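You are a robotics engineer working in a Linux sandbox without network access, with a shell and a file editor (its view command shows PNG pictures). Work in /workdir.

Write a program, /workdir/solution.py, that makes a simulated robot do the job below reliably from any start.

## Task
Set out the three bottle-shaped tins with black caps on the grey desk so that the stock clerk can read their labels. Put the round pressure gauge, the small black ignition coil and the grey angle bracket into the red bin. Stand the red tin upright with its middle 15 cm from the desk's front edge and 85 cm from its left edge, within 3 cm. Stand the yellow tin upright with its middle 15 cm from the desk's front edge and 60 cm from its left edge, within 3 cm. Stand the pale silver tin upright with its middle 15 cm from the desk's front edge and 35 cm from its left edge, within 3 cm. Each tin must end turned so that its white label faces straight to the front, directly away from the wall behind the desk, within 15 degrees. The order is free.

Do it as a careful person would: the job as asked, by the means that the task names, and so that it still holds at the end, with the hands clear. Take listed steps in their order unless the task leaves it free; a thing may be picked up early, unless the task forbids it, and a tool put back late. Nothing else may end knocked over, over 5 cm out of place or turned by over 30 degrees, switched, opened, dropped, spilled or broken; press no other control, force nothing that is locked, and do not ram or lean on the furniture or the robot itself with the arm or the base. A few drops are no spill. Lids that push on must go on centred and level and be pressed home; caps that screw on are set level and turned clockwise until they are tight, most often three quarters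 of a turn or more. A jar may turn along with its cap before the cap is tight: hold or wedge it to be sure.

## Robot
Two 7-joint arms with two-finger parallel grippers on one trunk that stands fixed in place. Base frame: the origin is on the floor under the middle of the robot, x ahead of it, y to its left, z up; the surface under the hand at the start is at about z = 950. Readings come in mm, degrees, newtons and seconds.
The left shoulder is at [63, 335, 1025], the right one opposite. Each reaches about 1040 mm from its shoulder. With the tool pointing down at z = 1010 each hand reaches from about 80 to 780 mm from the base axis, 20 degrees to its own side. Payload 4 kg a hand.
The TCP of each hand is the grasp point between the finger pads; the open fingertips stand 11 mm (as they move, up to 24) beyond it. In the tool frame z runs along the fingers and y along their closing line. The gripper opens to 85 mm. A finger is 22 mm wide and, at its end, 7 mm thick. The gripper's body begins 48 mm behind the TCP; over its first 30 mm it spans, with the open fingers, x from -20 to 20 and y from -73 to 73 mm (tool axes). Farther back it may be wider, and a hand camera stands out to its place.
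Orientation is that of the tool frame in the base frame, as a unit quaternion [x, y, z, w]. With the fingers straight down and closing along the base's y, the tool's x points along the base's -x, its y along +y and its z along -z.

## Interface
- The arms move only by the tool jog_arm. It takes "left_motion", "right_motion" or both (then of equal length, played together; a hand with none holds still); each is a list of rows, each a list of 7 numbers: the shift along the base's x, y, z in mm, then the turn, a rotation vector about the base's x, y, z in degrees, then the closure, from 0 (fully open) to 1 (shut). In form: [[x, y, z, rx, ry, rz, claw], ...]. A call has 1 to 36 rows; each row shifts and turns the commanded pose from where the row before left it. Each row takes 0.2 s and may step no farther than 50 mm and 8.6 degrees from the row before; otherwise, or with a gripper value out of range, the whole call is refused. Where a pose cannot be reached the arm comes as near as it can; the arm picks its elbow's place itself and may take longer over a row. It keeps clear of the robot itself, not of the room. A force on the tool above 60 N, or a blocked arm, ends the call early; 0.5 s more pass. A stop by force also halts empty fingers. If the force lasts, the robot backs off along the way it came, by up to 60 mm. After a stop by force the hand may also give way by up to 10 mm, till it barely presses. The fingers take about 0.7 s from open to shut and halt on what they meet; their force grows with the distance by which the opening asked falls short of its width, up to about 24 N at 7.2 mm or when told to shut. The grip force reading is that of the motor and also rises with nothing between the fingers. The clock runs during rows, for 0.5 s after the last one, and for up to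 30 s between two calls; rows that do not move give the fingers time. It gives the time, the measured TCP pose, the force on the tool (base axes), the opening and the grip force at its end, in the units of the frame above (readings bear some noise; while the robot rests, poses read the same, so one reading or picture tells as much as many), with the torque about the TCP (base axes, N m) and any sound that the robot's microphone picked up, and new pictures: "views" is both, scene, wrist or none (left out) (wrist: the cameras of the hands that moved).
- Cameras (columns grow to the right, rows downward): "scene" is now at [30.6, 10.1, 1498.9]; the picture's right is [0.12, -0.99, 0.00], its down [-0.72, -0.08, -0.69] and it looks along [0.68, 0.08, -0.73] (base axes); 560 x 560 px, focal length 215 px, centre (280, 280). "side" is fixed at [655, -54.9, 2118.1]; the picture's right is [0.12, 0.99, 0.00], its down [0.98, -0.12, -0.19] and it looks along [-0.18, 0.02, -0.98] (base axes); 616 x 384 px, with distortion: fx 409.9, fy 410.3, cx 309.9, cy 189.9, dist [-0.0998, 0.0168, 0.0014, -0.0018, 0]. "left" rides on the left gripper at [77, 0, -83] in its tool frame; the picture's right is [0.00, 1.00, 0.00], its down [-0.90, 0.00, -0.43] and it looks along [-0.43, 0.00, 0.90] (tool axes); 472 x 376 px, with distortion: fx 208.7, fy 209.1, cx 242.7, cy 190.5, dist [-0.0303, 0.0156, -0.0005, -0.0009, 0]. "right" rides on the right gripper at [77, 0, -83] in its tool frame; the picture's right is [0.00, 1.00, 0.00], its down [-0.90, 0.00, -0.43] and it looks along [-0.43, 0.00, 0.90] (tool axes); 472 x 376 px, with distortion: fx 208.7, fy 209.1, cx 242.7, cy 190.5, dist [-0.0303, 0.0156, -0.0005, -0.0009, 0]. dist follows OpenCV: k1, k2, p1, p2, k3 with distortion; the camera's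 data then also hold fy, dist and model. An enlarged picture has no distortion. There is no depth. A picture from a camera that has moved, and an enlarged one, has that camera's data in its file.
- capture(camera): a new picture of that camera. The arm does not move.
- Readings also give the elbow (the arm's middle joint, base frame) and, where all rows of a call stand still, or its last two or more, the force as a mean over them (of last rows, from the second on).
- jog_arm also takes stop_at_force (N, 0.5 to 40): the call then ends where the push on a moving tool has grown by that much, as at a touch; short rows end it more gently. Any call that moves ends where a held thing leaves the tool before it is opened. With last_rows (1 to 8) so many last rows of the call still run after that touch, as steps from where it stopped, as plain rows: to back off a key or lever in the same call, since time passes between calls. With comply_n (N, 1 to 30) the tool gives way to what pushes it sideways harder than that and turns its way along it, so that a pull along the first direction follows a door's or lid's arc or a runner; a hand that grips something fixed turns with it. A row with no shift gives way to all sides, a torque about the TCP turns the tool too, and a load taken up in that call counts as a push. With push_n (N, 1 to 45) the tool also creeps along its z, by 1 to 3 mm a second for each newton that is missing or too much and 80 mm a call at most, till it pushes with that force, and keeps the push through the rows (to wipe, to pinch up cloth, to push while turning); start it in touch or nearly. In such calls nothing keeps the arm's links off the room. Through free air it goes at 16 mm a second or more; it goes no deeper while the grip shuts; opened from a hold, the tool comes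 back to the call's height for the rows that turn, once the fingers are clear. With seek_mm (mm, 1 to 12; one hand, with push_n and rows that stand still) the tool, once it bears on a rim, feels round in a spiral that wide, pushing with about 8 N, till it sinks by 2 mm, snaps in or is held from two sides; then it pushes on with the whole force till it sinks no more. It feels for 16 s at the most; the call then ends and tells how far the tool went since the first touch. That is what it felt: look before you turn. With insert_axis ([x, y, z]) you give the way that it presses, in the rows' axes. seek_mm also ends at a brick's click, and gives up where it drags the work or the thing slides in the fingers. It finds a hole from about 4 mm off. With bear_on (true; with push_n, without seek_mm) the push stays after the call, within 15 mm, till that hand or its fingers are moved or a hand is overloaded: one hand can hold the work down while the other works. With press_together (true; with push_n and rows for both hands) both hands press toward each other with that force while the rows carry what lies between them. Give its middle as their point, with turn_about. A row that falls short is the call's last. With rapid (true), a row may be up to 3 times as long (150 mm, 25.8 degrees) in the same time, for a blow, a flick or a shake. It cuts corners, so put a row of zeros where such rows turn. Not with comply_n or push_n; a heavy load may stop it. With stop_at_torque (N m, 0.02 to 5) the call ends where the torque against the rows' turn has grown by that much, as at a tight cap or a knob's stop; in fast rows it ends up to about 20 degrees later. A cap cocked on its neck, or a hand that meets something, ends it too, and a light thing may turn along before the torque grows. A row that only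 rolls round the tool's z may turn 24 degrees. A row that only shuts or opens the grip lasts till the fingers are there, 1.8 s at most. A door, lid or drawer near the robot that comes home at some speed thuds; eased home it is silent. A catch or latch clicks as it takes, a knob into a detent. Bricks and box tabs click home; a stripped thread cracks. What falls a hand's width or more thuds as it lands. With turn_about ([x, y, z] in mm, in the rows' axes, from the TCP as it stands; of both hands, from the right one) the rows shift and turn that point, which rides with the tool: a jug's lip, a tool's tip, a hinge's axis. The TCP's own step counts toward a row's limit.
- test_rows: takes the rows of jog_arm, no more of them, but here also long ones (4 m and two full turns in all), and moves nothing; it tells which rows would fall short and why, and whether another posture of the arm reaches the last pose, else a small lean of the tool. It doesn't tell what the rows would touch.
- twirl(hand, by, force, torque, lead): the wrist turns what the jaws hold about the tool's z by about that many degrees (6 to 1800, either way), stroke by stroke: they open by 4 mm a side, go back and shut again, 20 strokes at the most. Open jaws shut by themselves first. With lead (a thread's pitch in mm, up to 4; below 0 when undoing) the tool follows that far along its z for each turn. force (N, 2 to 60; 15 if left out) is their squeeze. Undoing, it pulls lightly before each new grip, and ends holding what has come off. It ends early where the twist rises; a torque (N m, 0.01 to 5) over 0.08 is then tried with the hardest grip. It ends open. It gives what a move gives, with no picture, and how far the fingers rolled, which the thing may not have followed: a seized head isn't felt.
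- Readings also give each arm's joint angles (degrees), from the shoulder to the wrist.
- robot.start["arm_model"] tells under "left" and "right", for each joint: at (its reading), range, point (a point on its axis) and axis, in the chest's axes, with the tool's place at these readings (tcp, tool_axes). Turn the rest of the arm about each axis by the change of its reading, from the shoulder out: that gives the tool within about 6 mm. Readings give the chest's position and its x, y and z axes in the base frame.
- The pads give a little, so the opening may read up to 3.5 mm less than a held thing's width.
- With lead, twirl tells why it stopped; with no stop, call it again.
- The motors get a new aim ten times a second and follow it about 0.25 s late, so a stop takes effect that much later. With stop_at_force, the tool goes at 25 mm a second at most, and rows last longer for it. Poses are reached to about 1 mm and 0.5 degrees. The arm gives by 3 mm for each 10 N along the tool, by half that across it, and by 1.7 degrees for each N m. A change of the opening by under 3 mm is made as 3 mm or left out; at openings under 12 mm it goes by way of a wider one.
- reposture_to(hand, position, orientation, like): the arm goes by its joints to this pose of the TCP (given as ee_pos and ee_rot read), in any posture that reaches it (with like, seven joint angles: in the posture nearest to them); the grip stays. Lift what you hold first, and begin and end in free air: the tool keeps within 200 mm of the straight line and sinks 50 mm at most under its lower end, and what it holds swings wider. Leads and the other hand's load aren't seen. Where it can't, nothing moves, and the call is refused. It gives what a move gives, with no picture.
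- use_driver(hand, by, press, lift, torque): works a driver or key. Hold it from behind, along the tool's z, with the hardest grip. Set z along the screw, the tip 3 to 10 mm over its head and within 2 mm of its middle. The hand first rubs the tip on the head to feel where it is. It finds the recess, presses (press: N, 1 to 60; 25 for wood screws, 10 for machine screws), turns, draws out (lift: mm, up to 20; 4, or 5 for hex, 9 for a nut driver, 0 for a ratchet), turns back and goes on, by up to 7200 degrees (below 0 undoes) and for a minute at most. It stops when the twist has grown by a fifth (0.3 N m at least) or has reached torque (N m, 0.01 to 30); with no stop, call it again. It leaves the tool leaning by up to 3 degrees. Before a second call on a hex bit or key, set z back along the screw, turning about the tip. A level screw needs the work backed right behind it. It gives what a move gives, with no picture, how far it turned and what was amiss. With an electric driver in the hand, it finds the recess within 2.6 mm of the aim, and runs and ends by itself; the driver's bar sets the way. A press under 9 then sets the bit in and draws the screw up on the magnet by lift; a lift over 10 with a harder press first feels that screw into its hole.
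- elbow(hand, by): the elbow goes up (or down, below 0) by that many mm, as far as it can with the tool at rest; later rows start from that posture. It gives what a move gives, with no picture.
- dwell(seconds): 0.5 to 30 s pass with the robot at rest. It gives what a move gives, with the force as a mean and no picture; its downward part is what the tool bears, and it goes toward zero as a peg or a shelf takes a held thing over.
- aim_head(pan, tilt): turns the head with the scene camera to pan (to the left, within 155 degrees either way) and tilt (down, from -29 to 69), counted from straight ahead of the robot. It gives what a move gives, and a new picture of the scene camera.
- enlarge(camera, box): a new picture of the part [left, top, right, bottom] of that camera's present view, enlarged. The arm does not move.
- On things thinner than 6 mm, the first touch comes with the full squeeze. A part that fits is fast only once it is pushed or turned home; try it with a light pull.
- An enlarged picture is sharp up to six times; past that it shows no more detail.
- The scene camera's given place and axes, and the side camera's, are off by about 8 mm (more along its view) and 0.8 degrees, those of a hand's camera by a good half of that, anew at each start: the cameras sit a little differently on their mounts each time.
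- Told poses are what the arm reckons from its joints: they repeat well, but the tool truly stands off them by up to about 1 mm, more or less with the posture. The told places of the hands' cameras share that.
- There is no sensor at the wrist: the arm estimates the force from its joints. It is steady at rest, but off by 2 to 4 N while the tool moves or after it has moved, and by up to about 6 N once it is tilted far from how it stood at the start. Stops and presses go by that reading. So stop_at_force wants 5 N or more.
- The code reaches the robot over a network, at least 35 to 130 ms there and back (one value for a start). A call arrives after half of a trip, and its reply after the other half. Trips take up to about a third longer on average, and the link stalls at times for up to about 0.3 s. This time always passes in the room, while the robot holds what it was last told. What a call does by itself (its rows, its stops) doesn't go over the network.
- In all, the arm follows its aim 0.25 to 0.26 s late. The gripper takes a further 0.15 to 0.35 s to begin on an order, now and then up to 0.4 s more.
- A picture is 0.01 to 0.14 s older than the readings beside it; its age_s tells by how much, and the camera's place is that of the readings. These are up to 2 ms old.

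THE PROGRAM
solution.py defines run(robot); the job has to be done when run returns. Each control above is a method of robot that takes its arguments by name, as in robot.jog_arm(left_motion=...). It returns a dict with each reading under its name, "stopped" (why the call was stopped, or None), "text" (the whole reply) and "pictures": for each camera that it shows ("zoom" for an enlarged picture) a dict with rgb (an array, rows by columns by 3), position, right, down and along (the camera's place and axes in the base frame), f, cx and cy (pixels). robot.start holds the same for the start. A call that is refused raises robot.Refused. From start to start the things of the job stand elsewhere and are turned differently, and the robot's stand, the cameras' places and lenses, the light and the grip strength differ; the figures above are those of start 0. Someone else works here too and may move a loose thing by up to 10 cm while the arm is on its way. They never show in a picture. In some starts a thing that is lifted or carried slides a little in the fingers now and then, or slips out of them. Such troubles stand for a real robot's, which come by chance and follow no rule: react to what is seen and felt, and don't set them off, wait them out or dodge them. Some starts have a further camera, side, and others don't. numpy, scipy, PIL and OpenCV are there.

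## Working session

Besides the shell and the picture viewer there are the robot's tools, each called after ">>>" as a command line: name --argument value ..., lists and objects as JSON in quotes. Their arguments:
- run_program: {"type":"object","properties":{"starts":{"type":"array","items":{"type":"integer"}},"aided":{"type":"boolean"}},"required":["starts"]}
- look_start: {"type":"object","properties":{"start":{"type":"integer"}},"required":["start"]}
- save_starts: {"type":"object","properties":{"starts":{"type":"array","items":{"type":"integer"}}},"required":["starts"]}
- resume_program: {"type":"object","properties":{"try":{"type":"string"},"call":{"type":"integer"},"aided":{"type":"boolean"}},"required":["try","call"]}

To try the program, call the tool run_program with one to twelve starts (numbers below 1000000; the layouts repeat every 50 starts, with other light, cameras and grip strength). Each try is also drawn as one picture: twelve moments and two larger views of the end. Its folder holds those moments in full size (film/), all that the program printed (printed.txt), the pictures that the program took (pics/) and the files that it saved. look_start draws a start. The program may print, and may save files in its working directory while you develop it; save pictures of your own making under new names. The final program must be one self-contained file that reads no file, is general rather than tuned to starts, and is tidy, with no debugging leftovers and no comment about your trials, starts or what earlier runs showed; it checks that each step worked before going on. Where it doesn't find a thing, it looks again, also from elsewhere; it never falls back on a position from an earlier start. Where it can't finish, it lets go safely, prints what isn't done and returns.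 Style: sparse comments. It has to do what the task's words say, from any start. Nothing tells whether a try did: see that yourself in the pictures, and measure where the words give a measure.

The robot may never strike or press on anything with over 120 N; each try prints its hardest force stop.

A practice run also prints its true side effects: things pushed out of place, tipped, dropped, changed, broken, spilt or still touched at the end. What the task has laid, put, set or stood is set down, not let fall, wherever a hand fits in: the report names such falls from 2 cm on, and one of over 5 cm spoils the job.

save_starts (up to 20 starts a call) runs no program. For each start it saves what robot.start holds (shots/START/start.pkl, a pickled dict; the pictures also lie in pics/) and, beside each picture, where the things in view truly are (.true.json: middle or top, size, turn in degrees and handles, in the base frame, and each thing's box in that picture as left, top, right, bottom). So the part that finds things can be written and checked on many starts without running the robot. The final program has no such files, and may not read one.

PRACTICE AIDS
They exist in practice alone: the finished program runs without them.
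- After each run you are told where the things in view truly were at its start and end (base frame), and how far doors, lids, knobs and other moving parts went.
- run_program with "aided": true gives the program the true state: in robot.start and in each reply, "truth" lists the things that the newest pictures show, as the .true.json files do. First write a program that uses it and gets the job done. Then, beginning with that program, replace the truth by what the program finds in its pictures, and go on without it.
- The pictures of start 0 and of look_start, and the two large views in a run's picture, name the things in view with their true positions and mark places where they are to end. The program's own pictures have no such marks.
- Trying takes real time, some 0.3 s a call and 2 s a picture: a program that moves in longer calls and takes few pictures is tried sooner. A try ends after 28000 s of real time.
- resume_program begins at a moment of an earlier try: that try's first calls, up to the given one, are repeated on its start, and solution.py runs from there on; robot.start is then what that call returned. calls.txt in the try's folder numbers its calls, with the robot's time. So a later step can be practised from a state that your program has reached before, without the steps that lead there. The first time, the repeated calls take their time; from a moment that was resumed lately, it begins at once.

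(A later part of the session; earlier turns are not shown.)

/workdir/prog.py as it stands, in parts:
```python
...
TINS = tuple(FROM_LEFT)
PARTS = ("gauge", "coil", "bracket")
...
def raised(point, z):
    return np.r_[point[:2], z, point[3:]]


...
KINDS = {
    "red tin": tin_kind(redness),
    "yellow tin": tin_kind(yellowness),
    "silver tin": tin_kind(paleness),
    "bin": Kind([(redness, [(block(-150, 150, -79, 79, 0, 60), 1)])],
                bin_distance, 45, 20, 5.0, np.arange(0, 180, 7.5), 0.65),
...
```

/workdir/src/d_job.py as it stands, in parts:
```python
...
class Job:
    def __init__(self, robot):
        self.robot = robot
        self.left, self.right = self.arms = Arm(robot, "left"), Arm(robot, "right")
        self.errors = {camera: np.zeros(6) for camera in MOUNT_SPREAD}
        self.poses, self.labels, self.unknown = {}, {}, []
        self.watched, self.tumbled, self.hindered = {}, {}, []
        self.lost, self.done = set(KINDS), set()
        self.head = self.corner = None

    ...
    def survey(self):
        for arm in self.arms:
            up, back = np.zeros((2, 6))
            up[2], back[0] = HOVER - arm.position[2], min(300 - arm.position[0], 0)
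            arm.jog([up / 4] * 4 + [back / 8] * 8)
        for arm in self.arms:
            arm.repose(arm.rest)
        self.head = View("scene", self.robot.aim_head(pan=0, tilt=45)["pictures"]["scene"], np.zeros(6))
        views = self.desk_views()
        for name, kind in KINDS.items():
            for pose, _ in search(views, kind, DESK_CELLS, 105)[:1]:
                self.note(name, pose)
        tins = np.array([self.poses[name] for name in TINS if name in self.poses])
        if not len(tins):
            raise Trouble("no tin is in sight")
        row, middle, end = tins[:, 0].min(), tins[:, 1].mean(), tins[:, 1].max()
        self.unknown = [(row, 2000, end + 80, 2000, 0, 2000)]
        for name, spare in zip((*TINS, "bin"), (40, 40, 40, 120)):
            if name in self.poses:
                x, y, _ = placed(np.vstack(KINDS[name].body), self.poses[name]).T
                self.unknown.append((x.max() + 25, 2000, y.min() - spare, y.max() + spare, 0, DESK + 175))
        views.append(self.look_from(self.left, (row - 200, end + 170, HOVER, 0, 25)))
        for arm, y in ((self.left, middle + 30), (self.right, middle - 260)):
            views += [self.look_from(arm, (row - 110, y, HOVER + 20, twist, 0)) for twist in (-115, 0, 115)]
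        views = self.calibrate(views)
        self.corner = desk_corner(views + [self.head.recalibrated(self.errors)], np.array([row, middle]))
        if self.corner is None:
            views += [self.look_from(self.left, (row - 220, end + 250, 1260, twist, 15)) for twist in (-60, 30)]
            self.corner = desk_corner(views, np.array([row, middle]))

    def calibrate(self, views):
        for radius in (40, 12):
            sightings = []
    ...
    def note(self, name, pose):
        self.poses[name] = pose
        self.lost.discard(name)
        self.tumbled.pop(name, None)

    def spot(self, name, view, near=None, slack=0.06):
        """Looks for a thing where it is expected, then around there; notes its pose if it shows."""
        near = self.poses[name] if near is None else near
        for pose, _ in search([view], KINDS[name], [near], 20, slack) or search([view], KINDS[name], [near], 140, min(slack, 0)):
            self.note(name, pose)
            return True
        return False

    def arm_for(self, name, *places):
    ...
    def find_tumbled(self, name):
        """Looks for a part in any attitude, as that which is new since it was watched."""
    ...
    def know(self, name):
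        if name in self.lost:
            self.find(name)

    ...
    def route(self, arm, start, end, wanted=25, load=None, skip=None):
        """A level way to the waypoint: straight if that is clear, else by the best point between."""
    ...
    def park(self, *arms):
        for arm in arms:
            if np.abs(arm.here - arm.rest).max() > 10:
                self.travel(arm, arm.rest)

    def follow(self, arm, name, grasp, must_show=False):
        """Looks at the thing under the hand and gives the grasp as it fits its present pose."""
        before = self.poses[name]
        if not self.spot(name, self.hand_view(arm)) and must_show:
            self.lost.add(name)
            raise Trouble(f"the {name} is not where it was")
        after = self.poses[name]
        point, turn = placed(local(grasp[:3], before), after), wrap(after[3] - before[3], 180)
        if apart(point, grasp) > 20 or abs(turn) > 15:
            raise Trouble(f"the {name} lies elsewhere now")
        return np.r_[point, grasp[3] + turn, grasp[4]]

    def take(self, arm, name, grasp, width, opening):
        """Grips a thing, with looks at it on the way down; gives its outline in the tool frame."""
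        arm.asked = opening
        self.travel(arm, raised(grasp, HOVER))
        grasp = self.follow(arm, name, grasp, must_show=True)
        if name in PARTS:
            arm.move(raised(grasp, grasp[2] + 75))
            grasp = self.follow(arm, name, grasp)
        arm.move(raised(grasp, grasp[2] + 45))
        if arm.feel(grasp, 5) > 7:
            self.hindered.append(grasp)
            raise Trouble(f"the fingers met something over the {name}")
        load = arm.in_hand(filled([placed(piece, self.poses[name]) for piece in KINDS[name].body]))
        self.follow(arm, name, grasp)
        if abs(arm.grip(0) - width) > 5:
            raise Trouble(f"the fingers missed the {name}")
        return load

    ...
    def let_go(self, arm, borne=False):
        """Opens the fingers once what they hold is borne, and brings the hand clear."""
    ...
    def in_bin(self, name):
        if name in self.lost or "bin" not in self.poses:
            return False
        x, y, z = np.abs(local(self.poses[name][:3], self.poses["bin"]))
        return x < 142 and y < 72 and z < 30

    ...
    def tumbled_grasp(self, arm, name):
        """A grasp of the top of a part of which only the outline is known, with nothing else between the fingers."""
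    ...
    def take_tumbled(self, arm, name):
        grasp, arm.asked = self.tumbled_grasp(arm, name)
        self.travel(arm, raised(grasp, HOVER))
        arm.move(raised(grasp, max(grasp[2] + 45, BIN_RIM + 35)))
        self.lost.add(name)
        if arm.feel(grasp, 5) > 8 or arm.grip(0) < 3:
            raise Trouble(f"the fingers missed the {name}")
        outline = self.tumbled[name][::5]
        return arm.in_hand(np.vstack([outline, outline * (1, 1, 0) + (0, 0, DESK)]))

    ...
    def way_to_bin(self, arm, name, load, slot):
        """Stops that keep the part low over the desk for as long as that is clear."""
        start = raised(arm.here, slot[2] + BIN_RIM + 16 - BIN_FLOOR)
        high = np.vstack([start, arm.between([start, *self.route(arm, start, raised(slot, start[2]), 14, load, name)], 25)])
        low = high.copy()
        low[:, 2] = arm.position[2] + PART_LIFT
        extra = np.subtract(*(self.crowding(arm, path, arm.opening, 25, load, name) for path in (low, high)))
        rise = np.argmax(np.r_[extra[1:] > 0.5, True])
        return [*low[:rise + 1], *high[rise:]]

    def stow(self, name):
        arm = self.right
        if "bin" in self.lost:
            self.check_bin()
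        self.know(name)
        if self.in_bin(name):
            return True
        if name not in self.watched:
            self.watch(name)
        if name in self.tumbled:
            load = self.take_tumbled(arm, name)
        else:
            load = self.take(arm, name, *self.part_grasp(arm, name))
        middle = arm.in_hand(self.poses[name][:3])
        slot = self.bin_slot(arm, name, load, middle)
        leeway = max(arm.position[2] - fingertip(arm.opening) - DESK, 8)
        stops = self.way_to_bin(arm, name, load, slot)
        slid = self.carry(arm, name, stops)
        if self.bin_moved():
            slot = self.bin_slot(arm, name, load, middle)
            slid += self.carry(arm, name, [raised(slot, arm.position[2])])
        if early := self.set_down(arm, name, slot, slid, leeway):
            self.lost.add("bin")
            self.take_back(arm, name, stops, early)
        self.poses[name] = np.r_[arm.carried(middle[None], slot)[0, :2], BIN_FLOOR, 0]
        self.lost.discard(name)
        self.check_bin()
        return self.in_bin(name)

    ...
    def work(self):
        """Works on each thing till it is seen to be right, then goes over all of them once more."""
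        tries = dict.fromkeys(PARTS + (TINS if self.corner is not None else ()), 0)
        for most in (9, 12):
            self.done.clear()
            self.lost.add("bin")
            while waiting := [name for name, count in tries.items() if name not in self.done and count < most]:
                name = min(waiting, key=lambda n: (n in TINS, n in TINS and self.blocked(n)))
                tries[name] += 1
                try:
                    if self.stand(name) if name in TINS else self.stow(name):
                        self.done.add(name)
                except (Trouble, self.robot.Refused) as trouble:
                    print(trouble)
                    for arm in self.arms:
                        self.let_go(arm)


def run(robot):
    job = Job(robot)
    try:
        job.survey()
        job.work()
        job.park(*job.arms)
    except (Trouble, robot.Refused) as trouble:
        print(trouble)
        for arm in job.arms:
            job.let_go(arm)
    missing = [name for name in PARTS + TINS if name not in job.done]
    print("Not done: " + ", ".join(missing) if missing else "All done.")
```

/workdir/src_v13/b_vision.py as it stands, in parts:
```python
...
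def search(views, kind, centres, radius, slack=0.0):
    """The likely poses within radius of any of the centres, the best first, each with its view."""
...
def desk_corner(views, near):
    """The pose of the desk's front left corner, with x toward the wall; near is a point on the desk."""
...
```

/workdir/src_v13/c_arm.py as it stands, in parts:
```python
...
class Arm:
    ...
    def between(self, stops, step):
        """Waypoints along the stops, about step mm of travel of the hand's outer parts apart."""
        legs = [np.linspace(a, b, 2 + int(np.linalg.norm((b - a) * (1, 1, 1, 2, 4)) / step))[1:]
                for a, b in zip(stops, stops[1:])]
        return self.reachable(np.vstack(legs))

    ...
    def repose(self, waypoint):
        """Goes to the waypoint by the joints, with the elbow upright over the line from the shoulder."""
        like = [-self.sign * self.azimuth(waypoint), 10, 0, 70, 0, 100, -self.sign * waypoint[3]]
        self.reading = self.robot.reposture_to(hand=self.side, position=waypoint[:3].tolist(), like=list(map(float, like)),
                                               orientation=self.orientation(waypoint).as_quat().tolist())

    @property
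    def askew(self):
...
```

```bash
cd /workdir; python - <<'E'
p='src/d_job.py'; s=open(p).read()
def rep(a,b,n=1):
    global s
    assert s.count(a)==n,(a,s.count(a))
    s=s.replace(a,b)
rep("self.lost, self.done = set(KINDS), set()","self.lost, self.doubtful, self.done = set(KINDS), set(), set()")
rep('''            self.hindered.append(grasp)
''','''            self.hindered.append(grasp)
            if len(self.hindered) % 2 == 0:
                self.doubtful.add(name)
''')
rep('''        self.know(name)
        if self.in_bin(name):
''','''        self.know(name)
        if name in self.doubtful:
            self.doubtful.remove(name)
            self.find_tumbled(name)
        if self.in_bin(name):
''')
rep('''        grasp, arm.asked = self.tumbled_grasp(arm, name)
''','''        self.lost.add(name)
        grasp, arm.asked = self.tumbled_grasp(arm, name)
''')
rep('''BIN_RIM + 35)))
        self.lost.add(name)
''','''BIN_RIM + 35)))
''')
rep('''        for pose, _ in search([view], KINDS[name], [near], 20, slack) or search([view], KINDS[name], [near], 140, min(slack, 0)):
            self.note(name, pose)
            return True
        return False
''','''        for radius, leniency in ((20, slack), (140, min(slack, 0))):
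            for pose, _ in search([view], KINDS[name], [near], radius, leniency):
                self.note(name, pose)
                return True
        return False
''')
rep('''        self.unknown = [(row,''','''        # Keep out of the space that no picture has shown to be free: behind the things and left of the tins.
        self.unknown = [(row,''')
rep('''            self.corner = desk_corner(views, np.array([row, middle]))
''','''            self.corner = desk_corner(views, np.array([row, middle]))
        if self.corner is None:
            print("the desk's edges are not in sight")
''')
a=s.index('def run(robot):')
s=s[:a]+'''def run(robot):
    job = Job(robot)
    for steps in ((job.survey, job.work), (job.clear_hands, job.park_hands)):
        try:
            for step in steps:
                step()
        except (Trouble, robot.Refused) as trouble:
            print(trouble)
    missing = [name for name in PARTS + TINS if name not in job.done]
    print("Not done: " + ", ".join(missing) if missing else "All done.")
'''
open('/tmp/d_try.py','w').write(s)
# simpler form
s=s[:a]+'''def run(robot):
    job = Job(robot)
    try:
        job.survey()
        job.work()
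        job.park(*job.arms)
    except (Trouble, robot.Refused) as trouble:
        job.recover(trouble)
    missing = [name for name in PARTS + TINS if name not in job.done]
    print("Not done: " + ", ".join(missing) if missing else "All done.")
'''
rep('''                    print(trouble)
                    for arm in self.arms:
                        self.let_go(arm)
''','''                    self.recover(trouble)

    def recover(self, trouble):
        print(trouble)
        for arm in self.arms:
            try:
                self.let_go(arm)
            except self.robot.Refused as refusal:
                print(refusal)
''')
open(p,'w').write(s)
E
./dev.sh; awk 'length>120{print FILENAME": "FNR": "length}' src/[a-d]_*.py; cat src/b_vision.py
```

```text
src/c_arm.py: 109: 123
src/d_job.py: 401: 124


# ---------------------------------------------------------------- pictures

def corrected(eye, axes, error):
    """A camera's place and axes with its mounting error (shift, turn) taken out."""
    return eye + axes @ error[:3], axes @ Rotation.from_rotvec(np.radians(error[3:])).as_matrix()


def onto_plane(eye, points, z):
    return eye + (points - eye) * (z - eye[2]) / (points[..., 2:] - eye[2])


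def fill(image, outline, value):
    hull = cv2.convexHull(np.round(np.clip(outline, -3e4, 3e4) * 16).astype(np.int32))
    cv2.fillConvexPoly(image, hull, float(value), shift=4)


def grid(xs, ys, z):
    return np.stack(np.broadcast_arrays(xs[None, :], ys[:, None], z), -1)


class View:
    def __init__(self, camera, picture, error, cover=()):
        self.camera, self.picture, self.cover = camera, picture, cover
        self.told = (np.asarray(picture["position"], float),
                     np.array([picture[key] for key in ("right", "down", "along")], float).T)
        self.rgb = np.asarray(picture["rgb"], np.float32)
        self.eye, self.axes = corrected(*self.told, error)
        covered = np.zeros(self.rgb.shape[:2], np.float32)
        for piece in cover:
            fill(covered, self.project(piece, lens=False), 1)
        self.seen = 1 - cv2.dilate(covered, np.ones((9, 9)))

    def recalibrated(self, errors):
        return View(self.camera, self.picture, errors[self.camera], self.cover)

    def retraced(self, view, point):
        """Where a point lies at its height that the same picture, calibrated as view, showed there."""
        return onto_plane(self.eye, self.eye + self.axes @ view.axes.T @ (point - view.eye), point[2])

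    def project(self, points, lens=True):
        p = self.picture
        inside = (points - self.eye) @ self.axes
        x, y = (inside[..., i] / np.maximum(inside[..., 2], 1) for i in (0, 1))
        if lens and p.get("dist") is not None:
            k1, k2, p1, p2, k3 = p["dist"]
            r = np.minimum(x * x + y * y, 4)
            gain = 1 + r * (k1 + r * (k2 + r * k3))
            x, y = (x * gain + 2 * p1 * x * y + p2 * (r + 2 * x * x),
                    y * gain + 2 * p2 * x * y + p1 * (r + 2 * y * y))
        return np.stack([p["cx"] + p["f"] * x, p["cy"] + p.get("fy", p["f"]) * y], -1)

    def sample(self, image, points):
        """The image's values at a 2D array of points, and where these are in sight."""
        where = np.clip(self.project(points), -9, 9999).astype(np.float32)
        values, seen = (cv2.remap(layer, where, None, cv2.INTER_LINEAR) for layer in (image, self.seen))
        return values, (seen > 0.99).astype(np.float32)

    def pixel_size(self, point):
        return np.linalg.norm(point - self.eye) / self.picture["f"]


def slide(image, template):
    return cv2.matchTemplate(image, template, cv2.TM_CCORR)


def likeness(image, seen, shade, weight):
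    """Normalised correlation over the pixels in sight, lowered where few of them are."""
    shade = weight * (shade - (shade * weight).sum() / weight.sum())
    image = image - image.mean()
    count = slide(seen, weight) + 1e-3
    total, square = slide(image * seen, weight), slide(image ** 2 * seen, weight)
    shade_total, shade_square = slide(seen, shade), slide(seen, shade ** 2)
    image_spread = np.maximum(square - total ** 2 / count, 0) + count * 0.015 ** 2
    shade_spread = np.maximum(shade_square - shade_total ** 2 / count, 1e-3)
    shared = slide(image * seen, shade) - total * shade_total / count
    in_sight = np.minimum(shade_spread / ((shade ** 2).sum() + 1e-3), count / weight.sum())
    return shared / np.sqrt(image_spread * shade_spread) * np.minimum(in_sight / 0.8, 1) ** 0.7


def slopes(image, blur):
    smooth = cv2.GaussianBlur(image, (0, 0), blur)
    return np.dstack([cv2.Sobel(smooth, cv2.CV_32F, 1 - i, i, scale=blur / 8) for i in (0, 1)])


def edge_likeness(edges, seen, drawn, known):
    """How much of the drawn outline has an edge of the same direction in the picture."""
    drawn = drawn * known[..., None]
    strength = np.linalg.norm(drawn, axis=-1)
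    return slide(edges, drawn) / np.maximum(slide(seen, strength), 0.8 * strength.sum() + 1e-3)


def match(view, kind, pose, radius, yaws, grain, peaks=1):
    """Slides the thing's drawn look over a plan of the picture; gives the best scores and poses."""
    z = pose[2] + kind.plane
    anchor = np.array([pose[0], pose[1], z])

    def flat(points, yaw):
        return onto_plane(view.eye, placed(points, np.r_[pose[:3], yaw]), z)[:, :2]

    spread = np.vstack([flat(np.vstack(kind.body), yaw) for yaw in yaws])
    low, high = spread.min(0) - kind.margin, spread.max(0) + kind.margin
    if (high - low).max() > 700 or view.eye[2] < z + 60:
        return []
    size = np.ceil((high - low) / grain).astype(int) + 1
    steps = int(np.ceil(radius / grain))
    xs, ys = (low[i] + grain * np.arange(-steps, size[i] + steps) for i in (0, 1))
    blur = max(0.4, 0.45 * grain / view.pixel_size(anchor))
    rgb, seen = view.sample(cv2.GaussianBlur(view.rgb, (0, 0), blur), grid(xs, ys, z))
    if seen.sum() < 0.1 * size.prod():
        return []
    images = [feature(rgb).astype(np.float32) for feature, _ in kind.layers]
    soft = (kind.grain / grain) ** 0.5
    edges = [slopes(image, soft) for image in images]
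    edges = [e * (seen / np.sqrt((e ** 2).sum(-1) + 0.01 ** 2))[..., None] for e in edges]
    border = cv2.getStructuringElement(cv2.MORPH_ELLIPSE, (2 * round(kind.margin / grain) + 1,) * 2)
    maps = []
    for yaw in yaws:
        scores = 0
        for image, edge, (_, pieces) in zip(images, edges, kind.layers):
            shade, body, free = np.zeros((3, size[1], size[0]), np.float32)
            for piece, value in pieces:
                outline = (flat(piece, yaw) - low) / grain
                fill(shade, outline, value or 0)
                fill(free, outline, value is None)
                fill(body, outline, 1)
            weight = cv2.dilate(body, border) * (1 - free)
            known = (cv2.GaussianBlur(free, (0, 0), soft) < 0.05).astype(np.float32)
            scores += likeness(image, seen, shade, weight) + edge_likeness(edge, seen, slopes(shade, soft), known)
        maps.append(scores / (2 * len(images)))
    best, turn, found = np.max(maps, 0), np.argmax(maps, 0), []
    for _ in range(peaks):
        _, score, _, cell = cv2.minMaxLoc(best)
        found.append((score, np.r_[pose[:2] + (np.array(cell) - steps) * grain, pose[2], yaws[turn[cell[::-1]]]]))
        cv2.circle(best, cell, round(30 / grain), 0, -1)
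    return found


def settle(view, kind, pose):
    """Sharpens a rough pose."""
    turning = len(kind.yaws) > 1
    for radius, step, grain in ((4, 4, 0.6), (2, 1.5, 0.35), (1, 0.7, 0.35)):
        yaws = pose[3] + step * np.arange(-2, 3) if turning else kind.yaws
        score, pose = (match(view, kind, pose, radius * kind.grain, yaws, grain * kind.grain) or [(0.0, pose)])[0]
    return score, pose


def search(views, kind, centres, radius, slack=0.0):
    """The likely poses within radius of any of the centres, the best first, each with its view."""
    rough = [(*peak, view) for view in views for centre in centres
             for peak in match(view, kind, np.r_[centre[:3], 0], radius, kind.yaws, kind.grain, 3)]
    rough = sorted((r for r in rough if r[0] > 0.3), key=lambda r: -r[0])[:6]
    found = []
    for score, pose, view in sorted(((*settle(v, kind, p), v) for _, p, v in rough), key=lambda r: -r[0]):
        if score > kind.least - slack and all(apart(pose, other) > 40 for other, _ in found):
            found.append((pose, view))
    return found


def mounting_errors(sightings):
    """Fits each camera's mounting error so that its sightings (view, name, point) of a thing agree."""
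    cameras, names = list(MOUNT_SPREAD), sorted({name for _, name, _ in sightings})
    spread = np.concatenate([MOUNT_SPREAD[camera] for camera in cameras])
    rays = [(point - view.eye) @ view.axes for view, _, point in sightings]

    def misfit(x):
        errors = dict(zip(cameras, (x[:len(spread)] * spread).reshape(-1, 6)))
        places = dict(zip(names, x[len(spread):].reshape(-1, 2)))
        terms = [x[:len(spread)]]
        for (view, name, point), ray in zip(sightings, rays):
            eye, axes = corrected(*view.told, errors[view.camera])
            seen_at = onto_plane(eye, eye + axes @ ray, point[2])[:2]
            terms.append((seen_at - places[name]) / (0.3 + 0.003 * np.linalg.norm(ray)))
        return np.concatenate(terms)

    guess = [np.median([point[:2] for _, n, point in sightings if n == name], 0) for name in names]
    x = np.r_[np.zeros(len(spread)), np.ravel(guess)]
    for loss in ("soft_l1", "cauchy"):
        x = least_squares(misfit, x, loss=loss, f_scale=2.5).x
    return dict(zip(cameras, (x[:len(spread)] * spread).reshape(-1, 6)))


def straight_edge(views, angles, across, along):
    """The straight edge at desk height on which the views agree best: (strength, angle, offset)."""
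    best = 0.0, 0.0, 0.0
    smooth = [cv2.GaussianBlur(np.log(view.rgb + 10), (0, 0), 0.8) for view in views]
    for angle in angles:
        points = grid(across, along, DESK) @ about_z(angle).T
        votes = count = 0
        for view, image in zip(views, smooth):
            colour, seen = view.sample(image, points)
            step = np.linalg.norm(colour[:, 4:] - colour[:, :-4], axis=-1)
            seen = seen[:, 4:] * seen[:, :-4]
            votes, count = votes + (seen * step ** 2 / (step ** 2 + 0.2 ** 2)).sum(0), count + seen.sum(0)
        strength = np.convolve(votes / (count + len(along) / 2), np.array([1, 2, 3, 2, 1]) / 9, "same")
        best = max(best, (strength.max(), angle, across[2 + strength.argmax()]))
    return best


def desk_corner(views, near):
    """The pose of the desk's front left corner, with x toward the wall; near is a point on the desk."""
    strength, yaw, front = straight_edge(views, np.arange(-12, 12.1, 0.75),
                                         np.arange(100, near[0] - 100, 2.0), np.arange(-700, 800, 10.0))
    if strength < 0.25:
        return None
    strength, yaw, front = straight_edge(views, yaw + np.arange(-0.8, 0.81, 0.1),
                                         front + np.arange(-20, 20, 1.5), np.arange(-700, 800, 5.0))
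    strength, _, left = straight_edge(views, [yaw + 90], near[1] + np.arange(150, 900, 2.0),
                                      -front - np.arange(10, 220, 4.0))
    if strength < 0.4:
        return None
    return np.r_[about_z(yaw) @ (front, left, DESK), yaw]


def label_direction(view, pose):
    """Which way a tin's label faces, from its line of print; None where no print shows."""
    toward = bearing(view.eye - pose[:3])
    angles = np.arange(-70, 70.1, 0.5)
    heights = np.arange(50, 88.0)
    rim = pose[:2] + TIN_RADIUS * heading(toward + angles)
    points = np.dstack(np.broadcast_arrays(*rim.T, pose[2] + heights[:, None]))
    grey, seen = view.sample(view.rgb[..., 0] + view.rgb[..., 1], points)
    closed = cv2.morphologyEx(cv2.GaussianBlur(grey, (0, 0), 1), cv2.MORPH_CLOSE, np.ones((19, 1)))
    ink = ((1 - grey / (closed + 1)) * seen)[np.abs(heights - PRINT_HEIGHT) < 6].mean(0)
    inked = np.clip(cv2.dilate(cv2.blur(ink[None], (5, 1)), np.ones((1, 9)))[0] / 0.08, 0, 1) - 0.5
    centres = np.arange(-100, 100.1, 0.5)
    fit = (np.abs(angles - centres[:, None]) <= PRINT_HALF_ANGLE + 3) @ inked
    return toward + centres[fit.argmax()] if fit.max() > 12 else None


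def fresh_edges(before, after, points):
    """Plan of the sharp edges that only the later view shows, as unit vectors at twice their angle."""
    (old, was_seen), (new, seen) = (view.sample(np.log(view.rgb + 40), points) for view in (before, after))
    old, soft, new = slopes(old, 1.0), slopes(new, 2.5), slopes(new, 1.0)
    thin = cv2.Canny(*(np.int16(part * 8000) for part in np.dsplit(new, 2)), 110, 220, L2gradient=True) > 0
    old, soft, new = (((slope[..., :3] + 1j * slope[..., 3:]) ** 2).sum(-1) for slope in (old, soft, new))
    fresh = thin & (abs(new) > np.maximum(2 * cv2.dilate(abs(old), np.ones((3, 3))), 0.3 * abs(soft)))
    fresh = fresh * cv2.erode(seen * was_seen, np.ones((7, 7)))
    field = cv2.blur(fresh[..., None] * heading(np.angle(new, deg=True)), (3, 3))
    return field / np.maximum(np.linalg.norm(field, axis=-1, keepdims=True), 0.1)


def new_outline(before, after, centre, grain=1.5):
    """Points in space on the edges of what has come to lie near centre between two sets of like views."""
    xs, ys = (centre[i] + np.arange(-300, 300, grain) for i in (0, 1))
    fields = [fresh_edges(*pair, grid(xs, ys, DESK)) for pair in zip(before, after)]
    layers = []
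    for z in DESK + np.arange(0, 104, 2.0):
        total = 0
        for view, field in zip(after, fields):
            scale = (view.eye[2] - DESK) / (view.eye[2] - z)
            warp = np.c_[scale * np.eye(2), (1 - scale) * (view.eye[:2] - (xs[0], ys[0])) / grain]
            total += cv2.warpAffine(field, warp, (len(xs), len(ys)), flags=cv2.WARP_INVERSE_MAP | cv2.INTER_LINEAR)
        votes = np.linalg.norm(total, axis=-1)
        layers.append(np.c_[grid(xs, ys, z)[votes > 3.3], votes[votes > 3.3]])
    points, votes, wins = np.vstack(layers)[:, :3], np.vstack(layers)[:, 3], 0
    for view in after:
        ray = np.unique(np.round(view.project(points) / 2) @ (1, 10000), return_inverse=True)[1]
        best = np.zeros(len(votes))
        np.maximum.at(best, ray, votes)
        wins += votes > best[ray] - 0.3
    return points[(wins >= 4) & (points[:, 2] > DESK + 11)]


def largest_cluster(points):
    """The largest group of the points that is no wider than a part; None if there is none."""
    points = points[KDTree(points).query_ball_point(points, 6, return_length=True) > 5]
    if len(points) < 50:
        return None
    plan = KDTree(points[:, :2])
    middle = points[plan.query_ball_point(points[:, :2], 45, return_length=True).argmax()]
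    for radius in (80, 60):
        cluster = points[apart(points, middle) < radius]
        middle = cluster.mean(0)
    return cluster
```

```bash
cd /workdir; python - <<'E'
p='src/c_arm.py'; s=open(p).read()
a='''        self.reading = self.robot.reposture_to(hand=self.side, position=waypoint[:3].tolist(), like=list(map(float, like)),
                                               orientation=self.orientation(waypoint).as_quat().tolist())
'''
assert a in s
s=s.replace(a,'''        self.reading = self.robot.reposture_to(
            hand=self.side, position=waypoint[:3].tolist(),
            orientation=self.orientation(waypoint).as_quat().tolist(), like=list(map(float, like)))
''')
open(p,'w').write(s)
p='src/d_job.py'; s=open(p).read()
a='''        high = np.vstack([start, arm.between([start, *self.route(arm, start, raised(slot, start[2]), 14, load, name)], 25)])
'''
assert a in s
s=s.replace(a,'''        stops = self.route(arm, start, raised(slot, start[2]), 14, load, name)
        high = np.vstack([start, arm.between([start, *stops], 25)])
''')
open(p,'w').write(s)
E
./dev.sh
```

```text
(no output)
```

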